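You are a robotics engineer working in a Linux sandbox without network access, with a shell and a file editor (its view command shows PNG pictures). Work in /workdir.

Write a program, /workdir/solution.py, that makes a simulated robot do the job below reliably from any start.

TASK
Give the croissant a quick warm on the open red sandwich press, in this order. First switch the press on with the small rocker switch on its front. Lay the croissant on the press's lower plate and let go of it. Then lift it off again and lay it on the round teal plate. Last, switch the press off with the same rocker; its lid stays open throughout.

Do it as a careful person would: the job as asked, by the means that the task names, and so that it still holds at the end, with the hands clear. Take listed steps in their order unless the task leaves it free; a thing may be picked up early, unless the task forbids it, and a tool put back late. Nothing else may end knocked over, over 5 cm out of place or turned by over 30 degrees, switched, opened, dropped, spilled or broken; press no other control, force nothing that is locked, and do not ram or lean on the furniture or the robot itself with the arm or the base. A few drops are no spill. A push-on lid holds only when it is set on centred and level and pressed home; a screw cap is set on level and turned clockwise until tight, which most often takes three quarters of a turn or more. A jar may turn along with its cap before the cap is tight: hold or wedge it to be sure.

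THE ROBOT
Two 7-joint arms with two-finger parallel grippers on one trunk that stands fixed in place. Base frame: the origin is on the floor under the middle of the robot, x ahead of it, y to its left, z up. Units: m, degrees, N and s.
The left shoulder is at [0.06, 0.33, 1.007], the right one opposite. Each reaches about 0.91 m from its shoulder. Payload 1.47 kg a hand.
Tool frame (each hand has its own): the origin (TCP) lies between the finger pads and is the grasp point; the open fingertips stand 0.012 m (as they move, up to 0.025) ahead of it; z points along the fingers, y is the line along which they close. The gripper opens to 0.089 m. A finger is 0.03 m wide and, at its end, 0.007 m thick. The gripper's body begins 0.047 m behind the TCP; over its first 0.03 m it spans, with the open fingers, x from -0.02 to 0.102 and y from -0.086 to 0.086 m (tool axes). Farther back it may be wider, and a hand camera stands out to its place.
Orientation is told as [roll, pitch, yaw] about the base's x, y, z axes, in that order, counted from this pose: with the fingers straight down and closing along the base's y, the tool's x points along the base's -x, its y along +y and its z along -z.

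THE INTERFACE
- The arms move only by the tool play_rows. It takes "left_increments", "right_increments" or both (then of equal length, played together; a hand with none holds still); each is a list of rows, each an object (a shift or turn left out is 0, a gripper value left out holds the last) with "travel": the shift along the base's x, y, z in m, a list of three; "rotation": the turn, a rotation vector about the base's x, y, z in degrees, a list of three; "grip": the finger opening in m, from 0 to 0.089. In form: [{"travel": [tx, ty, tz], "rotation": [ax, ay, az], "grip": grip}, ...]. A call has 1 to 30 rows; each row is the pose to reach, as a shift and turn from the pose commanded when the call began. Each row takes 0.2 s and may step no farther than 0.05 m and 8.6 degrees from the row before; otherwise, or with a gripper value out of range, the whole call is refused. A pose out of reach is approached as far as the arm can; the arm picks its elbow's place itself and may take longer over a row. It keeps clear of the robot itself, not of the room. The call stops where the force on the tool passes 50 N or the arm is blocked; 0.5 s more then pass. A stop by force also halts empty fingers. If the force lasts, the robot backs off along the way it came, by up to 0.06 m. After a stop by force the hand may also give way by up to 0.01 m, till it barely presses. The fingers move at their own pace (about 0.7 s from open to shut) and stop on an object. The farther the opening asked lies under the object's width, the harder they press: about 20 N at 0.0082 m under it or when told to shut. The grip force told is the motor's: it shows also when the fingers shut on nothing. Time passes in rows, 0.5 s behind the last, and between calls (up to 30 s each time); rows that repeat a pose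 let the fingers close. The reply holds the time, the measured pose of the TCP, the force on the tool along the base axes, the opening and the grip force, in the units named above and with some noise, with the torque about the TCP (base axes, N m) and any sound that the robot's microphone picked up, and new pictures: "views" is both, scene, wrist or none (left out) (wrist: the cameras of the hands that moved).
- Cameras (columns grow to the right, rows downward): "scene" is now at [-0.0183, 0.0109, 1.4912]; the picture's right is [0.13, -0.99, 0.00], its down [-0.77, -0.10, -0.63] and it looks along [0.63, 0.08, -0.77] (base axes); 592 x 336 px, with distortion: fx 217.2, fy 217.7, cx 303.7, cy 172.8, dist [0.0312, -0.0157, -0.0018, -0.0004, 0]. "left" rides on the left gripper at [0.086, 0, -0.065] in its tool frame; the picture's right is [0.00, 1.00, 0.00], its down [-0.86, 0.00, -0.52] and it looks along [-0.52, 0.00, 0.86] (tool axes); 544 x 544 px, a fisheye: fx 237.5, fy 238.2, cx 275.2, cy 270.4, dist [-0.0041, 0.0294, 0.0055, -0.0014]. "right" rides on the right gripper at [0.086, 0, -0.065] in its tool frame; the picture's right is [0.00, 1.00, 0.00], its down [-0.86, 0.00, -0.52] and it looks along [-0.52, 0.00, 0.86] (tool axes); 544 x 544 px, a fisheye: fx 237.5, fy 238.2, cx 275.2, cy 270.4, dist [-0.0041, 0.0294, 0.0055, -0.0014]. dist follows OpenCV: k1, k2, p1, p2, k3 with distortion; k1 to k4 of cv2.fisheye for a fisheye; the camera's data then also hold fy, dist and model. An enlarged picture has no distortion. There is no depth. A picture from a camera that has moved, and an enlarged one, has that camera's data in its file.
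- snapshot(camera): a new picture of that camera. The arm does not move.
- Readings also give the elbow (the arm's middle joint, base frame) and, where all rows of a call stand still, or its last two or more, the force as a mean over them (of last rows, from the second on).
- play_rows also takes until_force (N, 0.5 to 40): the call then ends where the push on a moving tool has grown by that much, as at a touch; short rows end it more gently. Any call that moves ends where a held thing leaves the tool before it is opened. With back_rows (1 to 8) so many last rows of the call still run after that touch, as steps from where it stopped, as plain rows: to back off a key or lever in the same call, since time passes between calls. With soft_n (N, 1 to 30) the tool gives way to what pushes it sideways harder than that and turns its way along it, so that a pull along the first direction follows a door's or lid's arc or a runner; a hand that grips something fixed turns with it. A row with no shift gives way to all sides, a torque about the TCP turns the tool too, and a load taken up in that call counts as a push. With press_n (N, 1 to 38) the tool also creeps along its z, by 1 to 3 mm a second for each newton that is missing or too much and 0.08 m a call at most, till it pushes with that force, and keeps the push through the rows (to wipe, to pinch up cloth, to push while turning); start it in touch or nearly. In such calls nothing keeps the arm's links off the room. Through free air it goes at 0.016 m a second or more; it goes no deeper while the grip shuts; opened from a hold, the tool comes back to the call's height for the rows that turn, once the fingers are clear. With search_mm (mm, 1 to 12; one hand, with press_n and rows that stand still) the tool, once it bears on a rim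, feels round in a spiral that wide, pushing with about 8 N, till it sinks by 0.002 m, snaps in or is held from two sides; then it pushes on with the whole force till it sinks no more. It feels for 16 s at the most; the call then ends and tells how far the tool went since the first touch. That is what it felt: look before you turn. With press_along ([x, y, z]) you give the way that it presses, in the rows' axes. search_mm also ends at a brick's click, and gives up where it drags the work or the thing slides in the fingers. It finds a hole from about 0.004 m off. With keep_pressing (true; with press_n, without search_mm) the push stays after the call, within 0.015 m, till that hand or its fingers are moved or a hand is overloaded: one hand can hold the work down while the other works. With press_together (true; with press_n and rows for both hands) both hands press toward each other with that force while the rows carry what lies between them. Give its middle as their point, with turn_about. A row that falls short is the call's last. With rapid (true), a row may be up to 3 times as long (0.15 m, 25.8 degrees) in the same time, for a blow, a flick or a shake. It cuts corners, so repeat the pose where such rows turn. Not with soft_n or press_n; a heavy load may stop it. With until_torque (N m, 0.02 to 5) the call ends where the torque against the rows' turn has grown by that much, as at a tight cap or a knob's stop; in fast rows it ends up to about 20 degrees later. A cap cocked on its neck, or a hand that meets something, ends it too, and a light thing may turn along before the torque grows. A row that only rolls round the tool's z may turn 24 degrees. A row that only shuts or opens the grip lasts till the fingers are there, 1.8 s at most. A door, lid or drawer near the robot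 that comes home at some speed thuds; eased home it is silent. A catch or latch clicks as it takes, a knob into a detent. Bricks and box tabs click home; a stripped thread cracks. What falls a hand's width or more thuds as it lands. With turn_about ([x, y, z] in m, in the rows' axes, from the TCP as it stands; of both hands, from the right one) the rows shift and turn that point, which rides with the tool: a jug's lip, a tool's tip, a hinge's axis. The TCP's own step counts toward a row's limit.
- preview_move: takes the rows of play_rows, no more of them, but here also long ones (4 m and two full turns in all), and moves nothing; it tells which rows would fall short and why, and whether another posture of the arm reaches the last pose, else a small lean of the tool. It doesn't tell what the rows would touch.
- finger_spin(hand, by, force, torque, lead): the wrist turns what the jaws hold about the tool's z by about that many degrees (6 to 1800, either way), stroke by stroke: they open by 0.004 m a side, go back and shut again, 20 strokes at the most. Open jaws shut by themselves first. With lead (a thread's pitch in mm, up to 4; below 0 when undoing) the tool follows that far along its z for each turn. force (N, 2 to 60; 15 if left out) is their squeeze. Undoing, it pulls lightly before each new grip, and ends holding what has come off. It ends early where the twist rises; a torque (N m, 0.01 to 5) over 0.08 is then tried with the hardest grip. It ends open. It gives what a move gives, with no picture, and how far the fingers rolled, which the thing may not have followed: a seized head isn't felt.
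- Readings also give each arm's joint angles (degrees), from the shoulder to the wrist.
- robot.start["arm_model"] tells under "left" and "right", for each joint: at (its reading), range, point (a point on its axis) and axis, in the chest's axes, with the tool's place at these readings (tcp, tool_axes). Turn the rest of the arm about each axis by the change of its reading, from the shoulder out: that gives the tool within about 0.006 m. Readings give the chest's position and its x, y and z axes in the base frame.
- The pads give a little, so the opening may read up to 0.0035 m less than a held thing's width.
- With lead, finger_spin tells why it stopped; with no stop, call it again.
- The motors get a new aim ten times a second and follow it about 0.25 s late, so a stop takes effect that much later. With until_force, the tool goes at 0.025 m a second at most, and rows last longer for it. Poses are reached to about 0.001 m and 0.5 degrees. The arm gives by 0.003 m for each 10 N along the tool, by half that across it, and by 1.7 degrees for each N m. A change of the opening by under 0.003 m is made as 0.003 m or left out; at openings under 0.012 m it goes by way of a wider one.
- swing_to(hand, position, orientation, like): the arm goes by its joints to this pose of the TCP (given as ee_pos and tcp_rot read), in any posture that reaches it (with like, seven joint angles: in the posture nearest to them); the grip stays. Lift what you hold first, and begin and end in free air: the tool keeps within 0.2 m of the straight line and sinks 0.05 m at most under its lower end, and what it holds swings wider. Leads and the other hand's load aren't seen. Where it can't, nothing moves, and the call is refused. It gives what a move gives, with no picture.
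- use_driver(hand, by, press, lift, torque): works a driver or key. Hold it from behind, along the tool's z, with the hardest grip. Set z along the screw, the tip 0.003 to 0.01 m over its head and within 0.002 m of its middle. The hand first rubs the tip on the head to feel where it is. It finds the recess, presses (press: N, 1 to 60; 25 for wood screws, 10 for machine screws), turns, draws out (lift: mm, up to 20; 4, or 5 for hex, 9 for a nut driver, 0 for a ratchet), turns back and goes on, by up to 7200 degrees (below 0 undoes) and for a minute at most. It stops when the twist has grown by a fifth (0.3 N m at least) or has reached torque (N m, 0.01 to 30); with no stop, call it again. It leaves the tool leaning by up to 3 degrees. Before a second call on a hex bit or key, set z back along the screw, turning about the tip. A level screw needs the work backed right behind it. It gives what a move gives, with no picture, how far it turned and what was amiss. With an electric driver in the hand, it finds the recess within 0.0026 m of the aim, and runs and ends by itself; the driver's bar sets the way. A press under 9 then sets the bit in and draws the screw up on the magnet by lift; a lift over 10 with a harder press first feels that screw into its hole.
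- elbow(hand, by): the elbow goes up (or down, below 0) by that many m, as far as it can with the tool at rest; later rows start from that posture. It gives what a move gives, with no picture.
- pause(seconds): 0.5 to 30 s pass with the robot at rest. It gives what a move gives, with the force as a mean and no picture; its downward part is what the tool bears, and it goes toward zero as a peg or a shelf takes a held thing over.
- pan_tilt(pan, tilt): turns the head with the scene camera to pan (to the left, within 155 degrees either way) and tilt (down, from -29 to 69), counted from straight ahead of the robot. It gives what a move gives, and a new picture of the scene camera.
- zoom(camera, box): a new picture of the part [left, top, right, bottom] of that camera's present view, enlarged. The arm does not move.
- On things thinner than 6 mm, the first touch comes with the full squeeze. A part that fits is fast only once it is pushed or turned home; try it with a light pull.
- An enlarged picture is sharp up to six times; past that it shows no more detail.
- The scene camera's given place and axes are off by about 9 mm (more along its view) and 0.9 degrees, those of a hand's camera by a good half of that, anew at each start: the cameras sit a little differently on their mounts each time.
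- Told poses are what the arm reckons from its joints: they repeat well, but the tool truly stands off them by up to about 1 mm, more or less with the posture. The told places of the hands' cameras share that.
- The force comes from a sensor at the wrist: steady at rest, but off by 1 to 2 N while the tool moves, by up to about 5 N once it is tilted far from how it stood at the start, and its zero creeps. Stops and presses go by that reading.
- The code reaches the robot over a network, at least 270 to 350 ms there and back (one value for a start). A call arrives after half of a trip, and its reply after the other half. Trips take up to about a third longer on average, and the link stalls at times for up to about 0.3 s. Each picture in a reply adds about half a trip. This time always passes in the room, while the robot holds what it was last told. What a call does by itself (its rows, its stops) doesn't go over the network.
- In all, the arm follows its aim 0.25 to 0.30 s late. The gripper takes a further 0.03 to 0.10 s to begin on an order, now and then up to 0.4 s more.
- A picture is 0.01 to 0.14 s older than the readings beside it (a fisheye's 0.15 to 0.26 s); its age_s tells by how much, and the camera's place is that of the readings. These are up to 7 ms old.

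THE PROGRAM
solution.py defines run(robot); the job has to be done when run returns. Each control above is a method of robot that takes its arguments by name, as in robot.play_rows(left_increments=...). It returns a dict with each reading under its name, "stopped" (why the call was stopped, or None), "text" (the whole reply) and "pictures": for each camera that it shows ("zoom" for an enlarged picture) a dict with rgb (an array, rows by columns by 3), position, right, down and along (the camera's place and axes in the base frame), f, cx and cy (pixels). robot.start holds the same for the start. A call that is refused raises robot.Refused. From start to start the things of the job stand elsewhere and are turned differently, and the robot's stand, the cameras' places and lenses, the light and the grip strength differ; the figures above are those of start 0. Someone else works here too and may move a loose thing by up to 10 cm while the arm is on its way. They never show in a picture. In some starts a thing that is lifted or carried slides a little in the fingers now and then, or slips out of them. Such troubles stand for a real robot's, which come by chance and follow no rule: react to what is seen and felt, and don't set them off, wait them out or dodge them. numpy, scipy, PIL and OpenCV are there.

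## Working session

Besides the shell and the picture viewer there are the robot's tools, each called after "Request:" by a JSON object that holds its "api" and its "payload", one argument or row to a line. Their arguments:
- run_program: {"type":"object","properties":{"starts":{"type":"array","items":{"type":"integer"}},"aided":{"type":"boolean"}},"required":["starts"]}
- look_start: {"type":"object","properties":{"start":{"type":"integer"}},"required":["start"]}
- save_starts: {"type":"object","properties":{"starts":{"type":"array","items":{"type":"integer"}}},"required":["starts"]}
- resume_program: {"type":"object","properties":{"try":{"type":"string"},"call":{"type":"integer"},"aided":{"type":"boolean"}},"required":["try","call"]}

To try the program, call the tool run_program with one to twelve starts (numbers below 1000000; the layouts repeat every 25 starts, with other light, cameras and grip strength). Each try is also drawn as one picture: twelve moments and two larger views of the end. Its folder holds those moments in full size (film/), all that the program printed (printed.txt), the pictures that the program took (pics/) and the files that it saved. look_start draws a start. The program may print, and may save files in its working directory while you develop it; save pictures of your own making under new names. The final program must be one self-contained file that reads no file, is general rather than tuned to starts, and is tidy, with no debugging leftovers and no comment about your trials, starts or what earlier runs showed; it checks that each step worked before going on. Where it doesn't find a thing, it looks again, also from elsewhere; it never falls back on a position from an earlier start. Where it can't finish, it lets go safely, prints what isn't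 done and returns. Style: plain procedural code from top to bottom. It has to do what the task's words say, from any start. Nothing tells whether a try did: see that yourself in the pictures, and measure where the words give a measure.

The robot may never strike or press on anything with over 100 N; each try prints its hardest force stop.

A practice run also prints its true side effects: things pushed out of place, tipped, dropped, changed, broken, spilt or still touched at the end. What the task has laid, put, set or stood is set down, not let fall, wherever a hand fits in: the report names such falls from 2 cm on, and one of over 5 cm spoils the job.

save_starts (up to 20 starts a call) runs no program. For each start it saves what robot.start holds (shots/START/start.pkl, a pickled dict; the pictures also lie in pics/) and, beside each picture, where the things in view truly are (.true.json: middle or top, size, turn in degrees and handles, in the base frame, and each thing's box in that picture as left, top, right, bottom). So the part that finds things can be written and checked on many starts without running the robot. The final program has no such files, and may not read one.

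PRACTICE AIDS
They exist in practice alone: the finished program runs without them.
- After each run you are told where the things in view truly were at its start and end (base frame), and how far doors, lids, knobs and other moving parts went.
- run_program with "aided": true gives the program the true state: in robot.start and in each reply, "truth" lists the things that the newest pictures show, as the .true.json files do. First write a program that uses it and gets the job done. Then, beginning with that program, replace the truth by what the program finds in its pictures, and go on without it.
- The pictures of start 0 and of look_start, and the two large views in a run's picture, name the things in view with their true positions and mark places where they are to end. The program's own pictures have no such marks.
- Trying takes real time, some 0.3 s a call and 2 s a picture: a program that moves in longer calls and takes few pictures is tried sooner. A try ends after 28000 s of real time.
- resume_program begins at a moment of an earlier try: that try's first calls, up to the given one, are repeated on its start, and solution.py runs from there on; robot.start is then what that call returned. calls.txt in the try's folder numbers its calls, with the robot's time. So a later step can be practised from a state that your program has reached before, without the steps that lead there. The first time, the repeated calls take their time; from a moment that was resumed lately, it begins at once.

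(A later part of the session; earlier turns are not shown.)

```bash
cd /workdir; cat > /tmp/s.py <<'E'
import pickle,json,glob,numpy as np,cv2
for s in range(25):
    st=pickle.load(open(f'shots/{s}/start.pkl','rb'))
    T={}
    for c in ['scene','left','right']:
        for t in json.load(open(f'shots/{s}/pics/000_{c}.true.json'))['things']:
            T[t['name']]=t
    pp=T['second sandwich press plate'];c=T['croissant'];p=T['teal plate']
    a=np.radians(pp['yaw']+90);R=np.array([[np.cos(a),np.sin(a)],[-np.sin(a),np.cos(a)]])
    f=lambda q:np.round(R@(np.array(q[:2])-pp['top'][:2]),3)
    print(s,'L',np.round(st['left_ee_pos'],2),'R',np.round(st['right_ee_pos'],2),'press',pp['top'],pp['yaw'],'cr',c['centre'][:2],c['yaw'],f(c['centre']),c['size'],'pl',p['centre'][:2],f(p['centre']),T['sandwich press switch']['now'], st['pictures']['scene']['f'],st['pictures']['left']['f'], st['chest position'])
ims=[cv2.imread(f'shots/{s}/pics/000_scene.png') for s in range(15,25)]
ims+=[ims[0]*0]*2
cv2.imwrite('/tmp/m.png',np.vstack([np.hstack(ims[i*3:i*3+3]) for i in range(4)]))
E
python3 /tmp/s.py
```

```text
0 L [0.37 0.14 1.23] R [ 0.33 -0.62  1.16] press [0.819, 0.0, 0.958] -90.0 cr [0.568, -0.267] -62.0 [-0.251 -0.267] [0.14, 0.066, 0.054] pl [0.695, 0.272] [-0.124  0.272] -7.0 217.2 237.5 [-0.0001, 0.0002, 1.007]
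1 L [0.31 0.08 1.24] R [ 0.34 -0.2   1.23] press [0.819, -0.05, 0.958] -90.0 cr [0.795, -0.418] 19.0 [-0.024 -0.368] [0.14, 0.066, 0.054] pl [0.708, 0.237] [-0.111  0.287] -7.0 255.7 237.5 [-0.0, 0.0001, 1.0071]
2 L [0.38 0.1  1.14] R [ 0.33 -0.21  1.22] press [0.819, -0.05, 0.958] -90.0 cr [0.595, -0.414] 10.0 [-0.224 -0.364] [0.14, 0.066, 0.054] pl [0.796, 0.243] [-0.023  0.293] -7.0 220.5 237.5 [0.0001, 0.0002, 1.0071]
3 L [0.38 0.09 1.15] R [ 0.33 -0.22  1.22] press [0.819, -0.05, 0.958] -90.0 cr [0.606, -0.274] 58.0 [-0.213 -0.224] [0.14, 0.066, 0.054] pl [0.676, 0.249] [-0.143  0.299] -7.0 257.7 237.5 [-0.0001, 0.0001, 1.007]
4 L [0.37 0.14 1.17] R [ 0.35 -0.18  1.18] press [0.819, -0.05, 0.958] -90.0 cr [0.845, -0.263] 1.0 [ 0.026 -0.213] [0.14, 0.066, 0.054] pl [0.777, 0.244] [-0.042  0.294] -7.0 217.4 237.5 [-0.0, 0.0, 1.007]
5 L [0.39 0.5  1.23] R [0.32 0.05 1.17] press [0.65, 0.508, 0.958] -45.0 cr [0.755, 0.147] 79.0 [-0.181 -0.33 ] [0.14, 0.066, 0.054] pl [0.438, 0.705] [-0.011  0.289] -7.0 227.9 237.5 [0.0001, -0.0, 1.0069]
6 L [0.37 0.12 1.18] R [ 0.34 -0.19  1.22] press [0.819, -0.05, 0.958] -90.0 cr [0.739, -0.414] 15.0 [-0.08  -0.364] [0.14, 0.066, 0.054] pl [0.784, 0.242] [-0.035  0.292] -7.0 220.6 237.5 [-0.0001, 0.0001, 1.0071]
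7 L [0.38 0.09 1.16] R [ 0.34 -0.19  1.15] press [0.819, -0.05, 0.958] -90.0 cr [0.644, -0.39] 175.0 [-0.175 -0.34 ] [0.14, 0.066, 0.054] pl [0.75, 0.23] [-0.069  0.28 ] -7.0 218.1 237.5 [-0.0001, 0.0, 1.007]
8 L [0.38 0.08 1.17] R [ 0.31 -0.24  1.19] press [0.819, -0.05, 0.958] -90.0 cr [0.641, -0.514] -104.0 [-0.178 -0.464] [0.14, 0.066, 0.054] pl [0.702, 0.239] [-0.117  0.289] -7.0 271.2 237.5 [0.0001, 0.0001, 1.0071]
9 L [0.38 0.08 1.21] R [ 0.35 -0.17  1.22] press [0.819, -0.05, 0.958] -90.0 cr [0.608, -0.339] 143.0 [-0.211 -0.289] [0.14, 0.066, 0.054] pl [0.664, 0.234] [-0.155  0.284] -7.0 228.7 237.5 [0.0, -0.0, 1.0069]
10 L [0.38 0.07 1.22] R [ 0.33 -0.21  1.21] press [0.819, -0.1, 0.958] -90.0 cr [0.601, -0.524] 1.0 [-0.218 -0.424] [0.14, 0.066, 0.054] pl [0.805, 0.192] [-0.014  0.292] -7.0 219.8 237.5 [0.0001, 0.0001, 1.0072]
11 L [0.37 0.14 1.2 ] R [ 0.33 -0.21  1.2 ] press [0.819, -0.05, 0.958] -90.0 cr [0.527, -0.264] 67.0 [-0.292 -0.214] [0.14, 0.066, 0.054] pl [0.75, 0.23] [-0.069  0.28 ] -7.0 230.9 237.5 [0.0001, 0.0, 1.0069]
12 L [0.39 0.07 1.22] R [ 0.34 -0.2   1.23] press [0.819, -0.05, 0.958] -90.0 cr [0.55, -0.503] -116.0 [-0.269 -0.453] [0.14, 0.066, 0.054] pl [0.71, 0.23] [-0.109  0.28 ] -7.0 273.4 237.5 [0.0001, -0.0001, 1.0072]
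13 L [0.38 0.1  1.21] R [ 0.36 -0.15  1.15] press [0.819, 0.0, 0.958] -90.0 cr [0.845, -0.322] -82.0 [ 0.026 -0.322] [0.14, 0.066, 0.054] pl [0.593, 0.28] [-0.226  0.28 ] -7.0 272.7 237.5 [0.0, -0.0001, 1.007]
14 L [0.38 0.08 1.23] R [ 0.35 -0.19  1.23] press [0.819, -0.05, 0.958] -90.0 cr [0.633, -0.393] 155.0 [-0.186 -0.343] [0.14, 0.066, 0.054] pl [0.767, 0.244] [-0.052  0.294] -7.0 261.7 237.5 [-0.0, -0.0001, 1.0071]
15 L [0.37 0.11 1.18] R [ 0.35 -0.18  1.2 ] press [0.819, 0.0, 0.958] -90.0 cr [0.599, -0.334] -178.0 [-0.22  -0.334] [0.14, 0.066, 0.054] pl [0.707, 0.283] [-0.112  0.283] -7.0 229.3 237.5 [-0.0, 0.0001, 1.0069]
16 L [0.31 0.07 1.23] R [ 0.32 -0.64  1.16] press [0.819, -0.05, 0.958] -90.0 cr [0.606, -0.265] -68.0 [-0.213 -0.215] [0.14, 0.066, 0.054] pl [0.677, 0.247] [-0.142  0.297] -7.0 246.5 237.5 [-0.0001, 0.0002, 1.007]
17 L [0.38 0.09 1.18] R [ 0.33 -0.21  1.16] press [0.869, -0.1, 0.958] -90.0 cr [0.64, -0.24] -106.0 [-0.229 -0.14 ] [0.14, 0.066, 0.054] pl [0.878, 0.184] [0.009 0.284] -7.0 276.3 237.5 [0.0, 0.0002, 1.0071]
18 L [0.37 0.12 1.16] R [ 0.36 -0.15  1.19] press [0.819, 0.0, 0.958] -90.0 cr [0.569, -0.276] -25.0 [-0.25  -0.276] [0.14, 0.066, 0.054] pl [0.786, 0.278] [-0.033  0.278] -7.0 254.1 237.5 [-0.0, 0.0, 1.007]
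19 L [0.38 0.11 1.24] R [ 0.36 -0.16  1.21] press [0.869, -0.05, 0.958] -90.0 cr [0.931, -0.337] 160.0 [ 0.062 -0.287] [0.14, 0.066, 0.054] pl [0.766, 0.242] [-0.103  0.292] -7.0 280.1 237.5 [0.0001, 0.0, 1.007]
20 L [0.38 0.09 1.16] R [ 0.35 -0.17  1.14] press [0.819, 0.0, 0.958] -90.0 cr [0.614, -0.371] -59.0 [-0.205 -0.371] [0.14, 0.066, 0.054] pl [0.734, 0.289] [-0.085  0.289] -7.0 265.6 237.5 [0.0, 0.0001, 1.0071]
21 L [0.38 0.08 1.2 ] R [ 0.35 -0.17  1.24] press [0.869, -0.05, 0.958] -90.0 cr [0.855, -0.304] 39.0 [-0.014 -0.254] [0.14, 0.066, 0.054] pl [0.678, 0.23] [-0.191  0.28 ] -7.0 238.5 237.5 [-0.0, 0.0, 1.007]
22 L [0.36 0.16 1.19] R [ 0.35 -0.61  1.15] press [0.819, 0.0, 0.958] -90.0 cr [0.607, -0.124] 109.0 [-0.212 -0.124] [0.14, 0.066, 0.054] pl [0.789, 0.294] [-0.03   0.294] -7.0 230.9 237.5 [-0.0, 0.0001, 1.007]
23 L [0.38 0.09 1.17] R [ 0.43 -0.27  1.15] press [0.819, -0.05, 0.958] -90.0 cr [0.632, -0.55] 90.0 [-0.187 -0.5  ] [0.14, 0.066, 0.054] pl [0.734, 0.229] [-0.085  0.279] -7.0 219.4 237.5 [-0.0001, -0.0001, 1.0069]
24 L [0.38 0.11 1.22] R [ 0.34 -0.19  1.22] press [0.869, -0.1, 0.958] -90.0 cr [0.723, -0.364] -73.0 [-0.146 -0.264] [0.14, 0.066, 0.054] pl [0.654, 0.184] [-0.215  0.284] -7.0 227.4 237.5 [0.0001, -0.0, 1.0071]
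```

View /tmp/m.png

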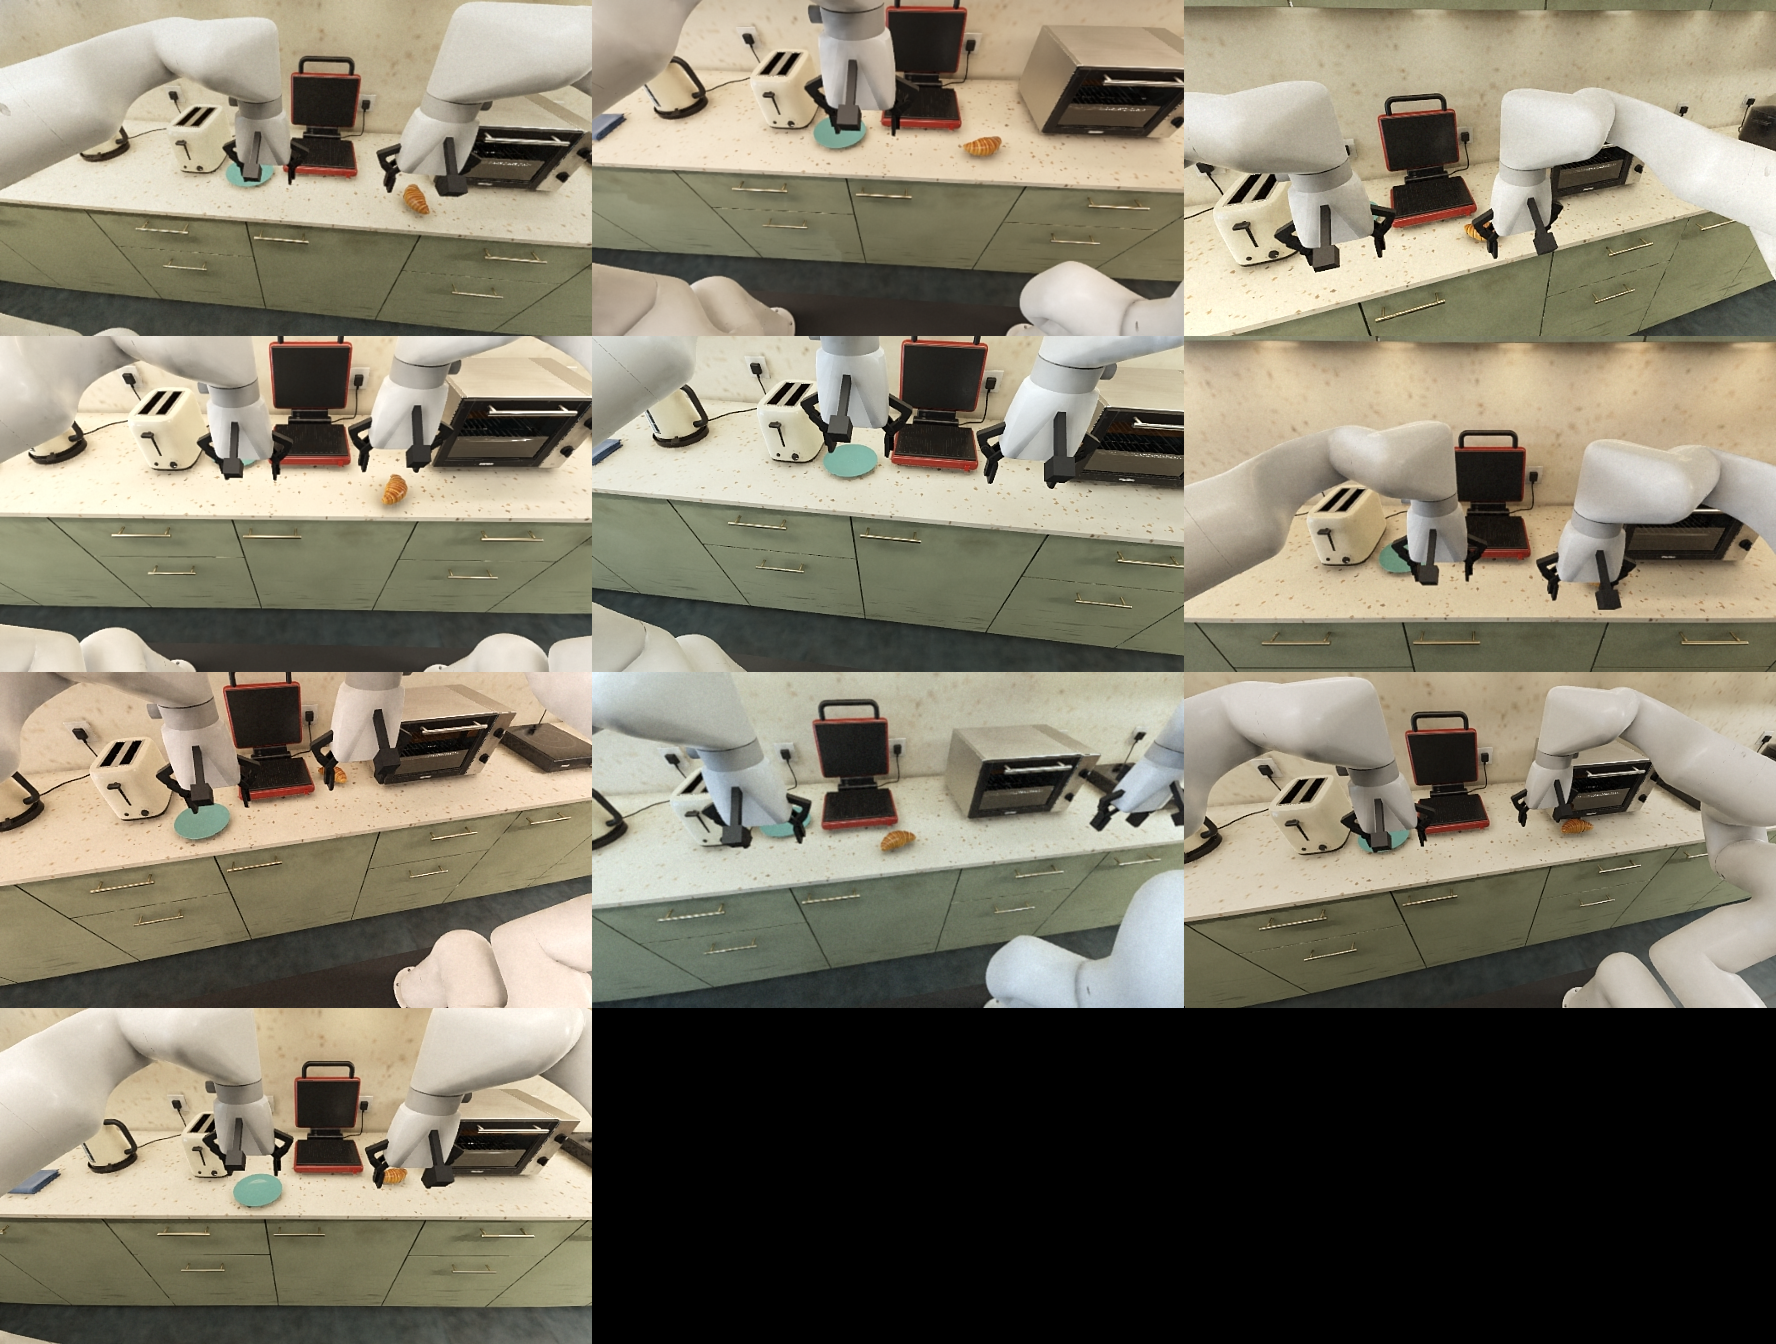

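```bash
mkdir -p /workdir/dev; cd /workdir/dev; cat > lib0.py <<'E'
import numpy as np, cv2, pickle
from scipy.spatial.transform import Rotation as Rot
R0=np.diag([-1.,1.,-1.])
def rpy2R(rpy): return Rot.from_euler('xyz',rpy,degrees=True).as_matrix()@R0
def R2rpy(R): return Rot.from_matrix(R@R0).as_euler('xyz',degrees=True)
def toolR(head,tilt,roll=0):
    """fingers lean toward heading by tilt from straight down; roll 0: camera on top"""
    return (Rot.from_euler('z',head,degrees=True)*Rot.from_euler('y',-tilt,degrees=True)*Rot.from_euler('z',180+roll,degrees=True)).as_matrix()@R0
S={}
def keep(r):
    S['last']=r; return r
def pose(h):
    r=S['last']; return np.array(r[h+'_ee_pos']),rpy2R(r[h+'_tcp_rot'])
def rows_to(p0,Ra,p1,Rb,step=0.04,ang=7.5,grip=None):
    rv=Rot.from_matrix(Rb@Ra.T).as_rotvec(degrees=True); d=np.array(p1)-p0
    n=int(max(1,np.ceil(np.linalg.norm(d)/step),np.ceil(np.linalg.norm(rv)/ang)))
    rows=[{'travel':(d*k/n).tolist(),'rotation':(rv*k/n).tolist()} for k in range(1,n+1)]
    if grip is not None:
        for r in rows: r['grip']=grip
    return rows
def move(robot,h,p,R=None,step=0.04,grip=None,**kw):
    p0,Ra=pose(h)
    if R is None: R=Ra
    r=keep(robot.play_rows(**{h+'_increments':rows_to(p0,Ra,p,R,step,grip=grip)},**kw))
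    return r
def show(tag,r,h):
    print(tag,r['time_s'],r['stopped'],r[h+'_ee_pos'],r[h+'_tcp_rot'],'F',r[h+'_contact_force'],'w',r[h+'_gripper_width'],r[h+'_gripper_force'],r[h+'_joint angles'])
E
cat > e1.py <<'E'
def run(robot):
    keep(robot.start)
    import os,sys; print(os.getcwd(),sys.version, os.listdir('.'))
    print([m for m in dir(robot) if not m.startswith('_')])
    print(robot.start.get('truth'))
    r=keep(robot.swing_to(hand='left',position=[0.36,0.45,1.25],orientation=R2rpy(toolR(0,30)).tolist())); print(r['text'])
    r=keep(robot.swing_to(hand='right',position=[0.45,-0.2,1.15],orientation=R2rpy(toolR(0,50)).tolist())); print(r['text'])
    r=robot.pan_tilt(pan=0,tilt=40); print(r['text'])
    r=robot.zoom(camera='scene',box=[230,60,380,210]); print(r['text'],{k:(v if k!='rgb' else v.shape) for k,v in r['pictures']['zoom'].items()})
    p0,Ra=pose('right')
    r=robot.preview_move(right_increments=rows_to(p0,Ra,[0.95,-0.1,0.98],toolR(0,40))); print(r)
    r=move(robot,'right',[0.62,-0.11,0.97],toolR(0,75),views='both'); print(r['text'])
    r=robot.zoom(camera='right',box=[200,120,350,270]); print(r['text'],{k:(v if k!='rgb' else v.shape) for k,v in r['pictures']['zoom'].items()})
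    r=move(robot,'right',[0.64,-0.11,0.96],toolR(0,60),grip=0,views='both'); print(r['text'])
    r=keep(robot.pause(seconds=1))
    r=robot.snapshot(camera='right')
    r=robot.zoom(camera='right',box=[200,200,350,350])
    r=move(robot,'left',[0.55,0.15,1.0],toolR(-80,75),views='both'); print(r['text'])
    r=robot.zoom(camera='left',box=[150,50,400,300])
E
cat lib0.py e1.py > ../solution.py
```

```text
(no output)
```

Request:
{"api": "run_program", "payload": {
  "starts": [0],
  "aided": true
}}

```text
start 0: the program ran to its end; ended at 19 s after 13 calls; force stops 0; side effects: none; picture: runs/003_start0/film.png
truly, at the start (base frame, m): sandwich press switch middle [0.699, -0.11, 0.928], turned to -7.0 degrees (shut -7.0, open 7.0); croissant middle [0.568, -0.267, 0.927], turned -62.0 degrees; second sandwich press plate top [0.819, 0.0, 0.958], turned -90.0 degrees; teal plate middle [0.695, 0.272, 0.908], turned -5.0 degrees; mini oven door middle [0.697, -0.611, 1.043], turned to -0.0 degrees (shut 0.0, open 88.0); mini oven temperature dial middle [0.683, -0.831, 1.092], turned to -0.0 degrees (shut 0.0, open 270.0); mini oven timer dial middle [0.683, -0.831, 0.994], turned to 0.0 degrees (shut 0.0, open 270.0)
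truly, at the end (base frame, m): sandwich press switch middle [0.699, -0.11, 0.928], turned to -7.0 degrees (shut -7.0, open 7.0); croissant middle [0.568, -0.267, 0.927], turned -62.0 degrees; second sandwich press plate top [0.819, 0.0, 0.958], turned -90.0 degrees; teal plate middle [0.695, 0.272, 0.908], turned -5.0 degrees; sandwich press middle [0.836, 0.0, 0.934], turned -90.0 degrees; sandwich press cord middle [1.04, -0.135, 0.928]; sandwich press plate middle [0.999, 0.0, 1.106], turned to 100.0 degrees (shut 0.0, open 100.0); toaster lever middle [0.781, 0.5, 1.026], slid to -0.0 (shut 0.0, open 0.076); toaster middle [0.812, 0.5, 0.995], turned -90.0 degrees
truly, parts that move: sandwich press switch turns from -7 (shut) to 7 (open) degrees: -7 at the start, -7 to -7 on the way, -7 at the end; mini oven door turns from 0 (shut) to 88 (open) degrees: -0 at the start, -0 to -0 on the way, -0 at the end; mini oven temperature dial turns from 0 (shut) to 270 (open) degrees: -0 at the start, -0 to -0 on the way, -0 at the end; mini oven timer dial turns from 0 (shut) to 270 (open) degrees: 0 at the start, 0 to 0 on the way, 0 at the end; toaster browning dial turns from 0 (shut) to 250 (open) degrees: 100 at the start, 100 to 100 on the way, 100 at the end; sandwich press plate turns from 0 (shut) to 100 (open) degrees: 100 at the start, 100 to 100 on the way, 100 at the end; toaster lever slides from 0 (shut) to 76 (open) mm: -0 at the start, -0 to -0 on the way, -0 at the end
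.0]
left_elbow: [-0.056, 0.2182, 1.257]
right_ee_pos: [0.6201, -0.1104, 0.9701]
right_tcp_rot: [-0.7, 74.9, 179.2]
right_contact_force: [0.1, 0.5, -0.1]
right_ft_torque: [-0.03, 0.0, -0.07]
right_gripper_width: 0.0888
right_gripper_force: 0.1
right_joint angles: [-11.5, 9.6, 40.7, 129.5, -134.0, 43.1, 144.4]
right_elbow: [0.153, -0.3139, 1.2889]
right joints allow a turn about the tool's z of: [30.0, -320.0]
chest position: [-0.0001, 0.0002, 1.007]
chest axes: [[1.0, 0.0001, 0.0], [-0.0001, 1.0, 0.0], [0.0, 0.0, 1.0]]
head pan, tilt: [-0.1, 40.0]
3.03 times; it has an f, cx and cy of its own {'position': array([ 0.5802, -0.112 ,  1.0704]), 'right': array([-6.0e-04, -1.0e+00, -3.1e-03]), 'down': array([-0.7216,  0.0026, -0.6923]), 'along': array([ 0.6923,  0.0018, -0.7216]), 'f': 718.7, 'cx': 272.6, 'cy': 544.4, 'age_s': 0.235, 'rgb': (544, 544, 3)}
time_s: 12.4
left_ee_pos: [0.36, 0.45, 1.25]
left_tcp_rot: [-0.1, 29.9, 179.9]
left_contact_force: [-0.2, -0.1, -0.1]
left_ft_torque: [0.01, -0.04, 0.01]
left_gripper_width: 0.0888
left_gripper_force: 0.0
left_joint angles: [-42.6, -42.9, 4.2, 115.4, 21.3, 83.5, -37.0]
left_elbow: [-0.056, 0.2182, 1.257]
right_ee_pos: [0.6404, -0.1104, 0.9601]
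right_tcp_rot: [0.6, 60.2, -179.7]
right_contact_force: [0.2, 0.3, -0.2]
right_ft_torque: [-0.03, -0.02, -0.04]
right_gripper_width: 0.0
right_gripper_force: 16.3
right_joint angles: [-12.8, 13.5, 37.8, 120.3, -113.5, 27.8, 121.0]
right_elbow: [0.173, -0.3229, 1.2818]
right joints allow a turn about the tool's z of: [110.0, -300.0]
chest position: [-0.0001, 0.0002, 1.007]
chest axes: [[1.0, 0.0, 0.0], [0.0, 1.0, 0.0], [0.0, 0.0, 1.0]]
head pan, tilt: [-0.1, 40.0]
time_s: 18.6
left_ee_pos: [0.5498, 0.1493, 1.0002]
left_tcp_rot: [0.5, 75.2, 100.5]
left_contact_force: [0.6, 0.2, 0.0]
left_ft_torque: [-0.03, 0.01, -0.1]
left_gripper_width: 0.0888
left_gripper_force: 0.1
left_joint angles: [-1.6, 8.0, -3.2, 125.1, 82.9, 76.5, -131.5]
left_elbow: [0.1528, 0.335, 1.2901]
right_ee_pos: [0.6402, -0.1104, 0.96]
right_tcp_rot: [0.5, 60.2, -179.7]
right_contact_force: [0.4, 0.5, -0.3]
right_ft_torque: [-0.03, -0.02, -0.06]
right_gripper_width: 0.0
right_gripper_force: 16.4
right_joint angles: [-12.8, 13.5, 37.8, 120.4, -113.8, 27.8, 121.3]
right_elbow: [0.173, -0.3229, 1.2818]
left joints allow a turn about the tool's z of: [40.0, -300.0]
chest position: [-0.0001, 0.0001, 1.007]
chest axes: [[1.0, -0.0001, 0.0], [0.0001, 1.0, 0.0001], [0.0, -0.0001, 1.0]]
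head pan, tilt: [-0.1, 40.0]
```

```bash
cd /workdir/runs/003_start0; ls . pics film; cat calls.txt; head -c 9000 printed.txt
```

```text
.:
calls.txt
film
film.png
pics
printed.txt
solution.py

film:
00_0s.png
01_6s.png
02_6s.png
03_7s.png
04_7s.png
05_10s.png
06_10s.png
07_12s.png
08_12s.png
09_19s.png
10_19s.png
11_19s.png

pics:
000_left.json
000_left.png
000_right.json
000_right.png
000_scene.json
000_scene.png
004_scene.json
004_scene.png
005_zoom.json
005_zoom.png
007_right.json
007_right.png
007_scene.json
007_scene.png
008_zoom.json
008_zoom.png
009_right.json
009_right.png
009_scene.json
009_scene.png
011_right.json
011_right.png
012_zoom.json
012_zoom.png
013_left.json
013_left.png
013_scene.json
013_scene.png
014_zoom.json
014_zoom.png
1 3.0 s swing_to
2 5.7 s swing_to
3 7.2 s pan_tilt
4 7.6 s zoom
5 8.0 s preview_move
6 10.5 s play_rows
7 11.1 s zoom
8 12.4 s play_rows
9 14.5 s pause
10 14.8 s snapshot
11 15.2 s zoom
12 18.6 s play_rows
13 19.2 s zoom
/workdir/runs/003_start0 3.13.15 (main, Aug  5 2026, 12:25:43) [GCC 15.3.0] ['.link', 'solution.py', 'printed.txt', 'pics']
['Refused', 'start']
[{'name': 'sandwich press switch', 'centre': [0.699, -0.11, 0.928], 'handles': [[0.697, -0.11, 0.921]], 'moves': 'turns', 'axis': [0.0, -1.0, 0.0], 'pivot': [0.701, -0.11, 0.928], 'now': -7.0, 'shut_open': [-7.0, 7.0]}, {'name': 'croissant', 'centre': [0.568, -0.267, 0.927], 'size': [0.14, 0.066, 0.054], 'yaw': -62.0, 'tilt': 0, 'foot_top_z': [0.9, 0.954]}, {'name': 'second sandwich press plate', 'top': [0.819, 0.0, 0.958], 'size': [0.25, 0.179], 'yaw': -90.0}, {'name': 'teal plate', 'centre': [0.695, 0.272, 0.908], 'size': [0.19, 0.19, 0.016], 'yaw': -5.0, 'tilt': 0, 'foot_top_z': [0.9, 0.916]}, {'name': 'mini oven door', 'centre': [0.697, -0.611, 1.043], 'handles':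 [[0.653, -0.607, 1.138]], 'moves': 'turns', 'axis': [0.0, -1.0, 0.0], 'pivot': [0.697, -0.65, 0.922], 'now': -0.0, 'shut_open': [0.0, 88.0]}, {'name': 'mini oven temperature dial', 'centre': [0.683, -0.831, 1.092], 'handles': [[0.685, -0.831, 1.092]], 'moves': 'turns', 'axis': [1.0, 0.0, 0.0], 'pivot': [0.693, -0.831, 1.092], 'now': -0.0, 'shut_open': [0.0, 270.0]}, {'name': 'mini oven timer dial', 'centre': [0.683, -0.831, 0.994], 'handles': [[0.685, -0.831, 0.994]], 'moves': 'turns', 'axis': [1.0, 0.0, 0.0], 'pivot': [0.693, -0.831, 0.994], 'now': 0.0, 'shut_open': [0.0, 270.0]}]
time_s: 3.0
left_ee_pos: [0.3604, 0.4503, 1.2497]
left_tcp_rot: [0.0, 29.9, -180.0]
left_contact_force: [-0.3, -0.2, -0.1]
left_ft_torque: [0.03, -0.06, 0.02]
left_gripper_width: 0.0888
left_gripper_force: 0.1
left_joint angles: [-42.7, -42.8, 4.3, 115.4, 21.3, 83.4, -36.9]
left_elbow: [-0.0549, 0.218, 1.2578]
right_ee_pos: [0.3342, -0.6216, 1.1647]
right_tcp_rot: [0.0, 0.0, 0.1]
right_contact_force: [0.0, 0.4, -0.2]
right_ft_torque: [-0.05, 0.0, 0.0]
right_gripper_width: 0.0888
right_gripper_force: 0.0
right_joint angles: [-53.0, -12.2, 5.2, 97.2, 1.1, 95.0, 132.1]
right_elbow: [0.0572, -0.3192, 1.304]
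chest position: [-0.0001, 0.0002, 1.007]
chest axes: [[1.0, 0.0, 0.0], [0.0, 1.0, 0.0], [0.0, 0.0, 1.0]]
head pan, tilt: [7.4, 50.8]
time_s: 5.7
left_ee_pos: [0.3605, 0.4502, 1.2498]
left_tcp_rot: [0.0, 29.9, 179.9]
left_contact_force: [-0.3, -0.2, -0.2]
left_ft_torque: [0.03, -0.06, 0.02]
left_gripper_width: 0.0888
left_gripper_force: 0.1
left_joint angles: [-42.6, -42.8, 4.3, 115.4, 21.3, 83.4, -37.0]
left_elbow: [-0.056, 0.2181, 1.2579]
right_ee_pos: [0.4496, -0.1992, 1.1498]
right_tcp_rot: [-0.1, 50.0, -179.8]
right_contact_force: [-0.3, 0.3, 0.1]
right_ft_torque: [-0.02, -0.03, -0.04]
right_gripper_width: 0.0888
right_gripper_force: 0.1
right_joint angles: [27.5, -44.6, -1.7, 144.9, -34.9, 37.6, 45.3]
right_elbow: [-0.0888, -0.409, 1.2532]
chest position: [-0.0001, 0.0002, 1.007]
chest axes: [[1.0, 0.0, 0.0], [0.0, 1.0, 0.0], [0.0, 0.0, 1.0]]
head pan, tilt: [7.4, 50.8]
time_s: 7.2
left_ee_pos: [0.3605, 0.4502, 1.2498]
left_tcp_rot: [-0.1, 29.9, 179.8]
left_contact_force: [-0.2, -0.2, -0.1]
left_ft_torque: [0.03, -0.05, 0.02]
left_gripper_width: 0.0888
left_gripper_force: 0.1
left_joint angles: [-42.6, -42.8, 4.3, 115.4, 21.3, 83.4, -37.0]
left_elbow: [-0.056, 0.2181, 1.2579]
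right_ee_pos: [0.4498, -0.1996, 1.1502]
right_tcp_rot: [-0.3, 50.0, 179.9]
right_contact_force: [-0.4, 0.0, 0.0]
right_ft_torque: [-0.01, -0.04, -0.01]
right_gripper_width: 0.0888
right_gripper_force: 0.0
right_joint angles: [27.4, -44.6, -1.8, 144.8, -34.8, 37.6, 45.3]
right_elbow: [-0.088, -0.4091, 1.2532]
chest position: [-0.0001, 0.0002, 1.007]
chest axes: [[1.0, 0.0, 0.0], [0.0, 1.0, 0.0], [0.0, 0.0, 1.0]]
head pan, tilt: [-0.1, 40.0]
2.25 times; it has an f, cx and cy of its own {'position': array([-7.2000e-03, -1.0000e-04,  1.5081e+00]), 'right': array([-0.0011, -1.    ,  0.    ]), 'down': array([-6.426e-01,  7.000e-04, -7.662e-01]), 'along': array([ 0.7662, -0.0008, -0.6426]), 'f': 489.2, 'cx': 292.9, 'cy': 250.9, 'age_s': 0.081, 'rgb': (335, 592, 3)}
{'stopped': None, 'text': 'right hand would fall short: row 13, 14 (row 13: the arm is stretched; short by 0.035 m and 1.0 degrees; no clear posture reaches the last pose from here)', 'right hand would fall short': 'row 13, 14 (row 13: the arm is stretched; short by 0.035 m and 1.0 degrees; no clear posture reaches the last pose from here)', 'truth': [{'name': 'sandwich press switch', 'centre': [0.699, -0.11, 0.928], 'handles': [[0.697, -0.11, 0.921]], 'moves': 'turns', 'axis': [0.0, -1.0, 0.0], 'pivot': [0.701, -0.11, 0.928], 'now': -7.0, 'shut_open': [-7.0, 7.0]}, {'name': 'croissant', 'centre': [0.568, -0.267, 0.927], 'size': [0.14, 0.066, 0.054], 'yaw': -62.0, 'tilt': 0, 'foot_top_z': [0.9, 0.954]}, {'name': 'second sandwich press plate', 'top': [0.819, 0.0, 0.958], 'size': [0.25, 0.179], 'yaw': -90.0}, {'name': 'teal plate', 'centre': [0.695, 0.272, 0.908], 'size': [0.19, 0.19, 0.016], 'yaw': -5.0, 'tilt': 0, 'foot_top_z': [0.9, 0.916]}, {'name': 'toaster browning dial', 'centre': [0.671, 0.47, 0.938], 'handles':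 [[0.671, 0.47, 0.938]], 'moves': 'turns', 'axis': [1.0, 0.0, 0.0], 'pivot': [0.677, 0.47, 0.938], 'now': 100.0, 'shut_open': [0.0, 250.0]}], 'pictures': {}}
time_s: 10.5
left_ee_pos: [0.36, 0.45, 1.25]
left_tcp_rot: [-0.1, 29.9, 179.9]
left_contact_force: [-0.3, -0.2, -0.2]
left_ft_torque: [0.01, -0.06, 0.01]
left_gripper_width: 0.0888
left_gripper_force: 0.0
left_joint angles: [-42.6, -42.9, 4.2, 115.4, 21.3, 83.5, -37.0]
left_elbow: [-0.056, 0.2182, 1.257]
right_ee_pos: [0.6201, -0.1104, 0.9701]
right_tcp_rot: [-0.7, 74.9, 179.2]
right_contact_force: [0.1, 0.5, -0.1]
right_ft_torque: [-0.03, 0.0, -0.07]
right_gripper_width: 0.0888
right_gripper_force: 0.1
right_joint angles: [-11.5, 9.6, 40.7, 129.5, -134.0, 43.1, 144.4]
right_elbow: [0.153, -0.3139, 1.2889]
right joints allow a turn about the tool's z of: [30.0, -320.0]
chest position: [-0.0001, 0.0002, 1.007]
chest axes: [[1.0, 0.0001, 0.0], [-0.0001, 1.0, 0.0], [0.0, 0.0, 1.0]]
head pan, tilt: [-0.1, 40.0]
3.03 times; it has an f, cx and cy of its own {'position': array([ 0.5802, -0.112 ,  1.0704]), 'right': array([-6.0e-04, -1.0e+00, -3.1e-03]), 'down': array([-0.7216,  0.0026, -0.6923]), 'along': array([ 0.6923,  0.0018, -0.7216]), 'f': 718.7, 'cx': 272.6, 'cy': 544.4, 'age_s': 0.235, 'rgb': (544, 544, 3)}
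time_s: 12.4
left_ee_pos: [0.36, 0.45, 1.25]
left_tcp_rot: [-0.1, 29.9, 179.9]
left_contact_force: [-0.2, -0.1, -0.1]
left_ft_torque: [0.01, -0.04, 0.01]
left_gripper_width: 0.0888
left_gripper_force: 0.0
left_joint angles: [-42.6, -42.9, 4.2, 115.4, 21.3, 83.5, -37.0]
left_elbow: [-0.056, 0.2182, 1.257]
right_ee_pos: [0.6404, -0.1104, 0.9601]
right_tcp_rot: [0.6, 60.2, -179.7]
right_contact_force: [0.2, 0.3, -0.2]
right_ft_torque: [-0.03, -0.02, -0.04]
right_gripper_width: 0.0
right_gripper_force: 16.3
right_joint angles: [-12.8, 13.5, 37.8, 120.3, -113.5, 27.8, 121.0]
right_elbow: [0.173, -0.3229, 1.2818]
right joints allow a turn about the tool's z of: [110.0, -300.0]
chest position: [-0.0001, 0.0002, 1.007]
chest axes: [[1.0, 0.0, 0.0], [0.0, 1.0, 0.0], [0.0, 0.0, 1.0]]
head pan, tilt: [-0.1, 40.0]
time_s: 18.6
left_ee_pos: [0.5498, 0.1493, 1.0002]
left_tcp_rot: [0.5, 75.2, 100.5]
left_contact_force: [0.6, 0.2, 0.0]
left_ft_torque: [-0.03, 0.01, -0.1]
left_gripper_width: 0.0888
left_gripper_force: 0.1
left_joint angles: [-1.6, 8.0, -3.2, 125.1, 82.9, 76.5, -131.5]
left_elbow: [0.1528, 0.335, 1.2901]
right_ee_pos: [0.6402, -0.1104, 0.96]
right_tcp_rot: [0.5, 60.2, -179.7]
right_contact_force: [0.4, 0.5, -0.3]
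right_ft_torque: [-0.03, -0.02, -0.06]
right_gripper_width: 0.0
right_gripper_force: 16.4
right_joint angles: [-12.8, 13.5, 37.8, 120.4, -113.8, 27.8, 121.3]
right_elbow: [0.173, -0.3229, 1.2818]
left joints allow a turn about the tool's z of: [40.0, -300.0]
chest position: [-0.0001, 0.0001, 1.007]
chest axes: [[1.0, -0.0001, 0.0], [0.0001, 1.0, 0.0001], [0.0, -0.0001, 1.0]]
head pan, tilt: [-0.1, 40.0]
```

View /workdir/runs/003_start0/film.png

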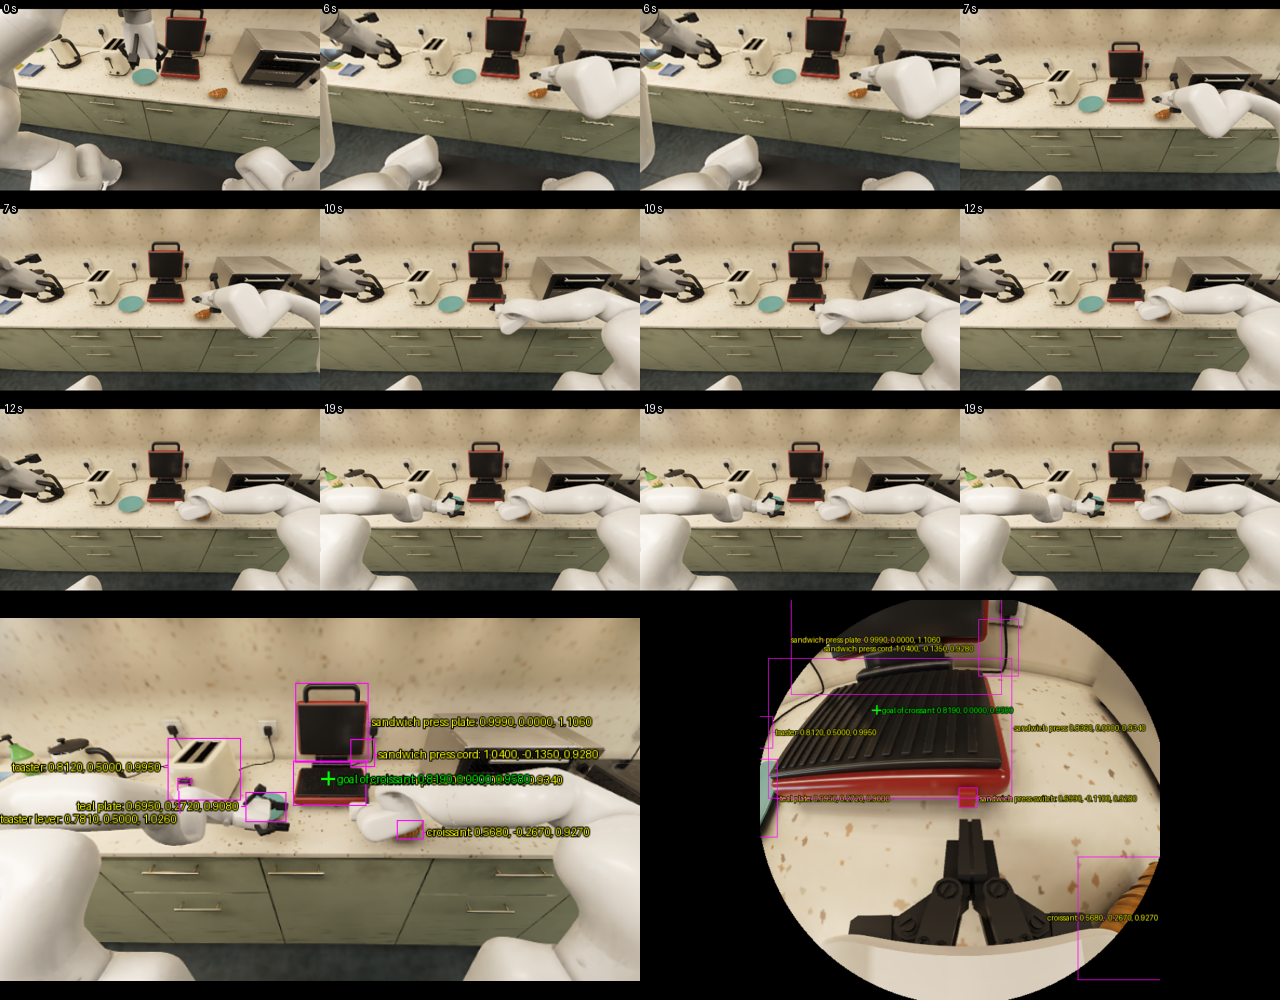

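```bash
cd /workdir/runs/003_start0/pics; cat > /workdir/dev/mont.py <<'E'
import sys,cv2,numpy as np
def mont(files,out,cols=3,size=None):
    ims=[cv2.imread(f) if isinstance(f,str) else f for f in files]
    if size: ims=[cv2.resize(i,None,fx=size,fy=size,interpolation=cv2.INTER_AREA if size<1 else cv2.INTER_CUBIC) for i in ims]
    H=max(i.shape[0] for i in ims);W=max(i.shape[1] for i in ims)
    rows=(len(ims)+cols-1)//cols
    M=np.zeros((rows*H,cols*W,3),np.uint8)
    for k,i in enumerate(ims):
        M[k//cols*H:k//cols*H+i.shape[0],k%cols*W:k%cols*W+i.shape[1]]=i
    cv2.imwrite(out,M)
if __name__=='__main__':
    mont(sys.argv[3:],'/tmp/m.png',int(sys.argv[1]),float(sys.argv[2]))
E
python3 /workdir/dev/mont.py 3 1 007_right.png 008_zoom.png 011_right.png 012_zoom.png 013_left.png 014_zoom.png 005_zoom.png 004_scene.png
```

```text
(no output)
```

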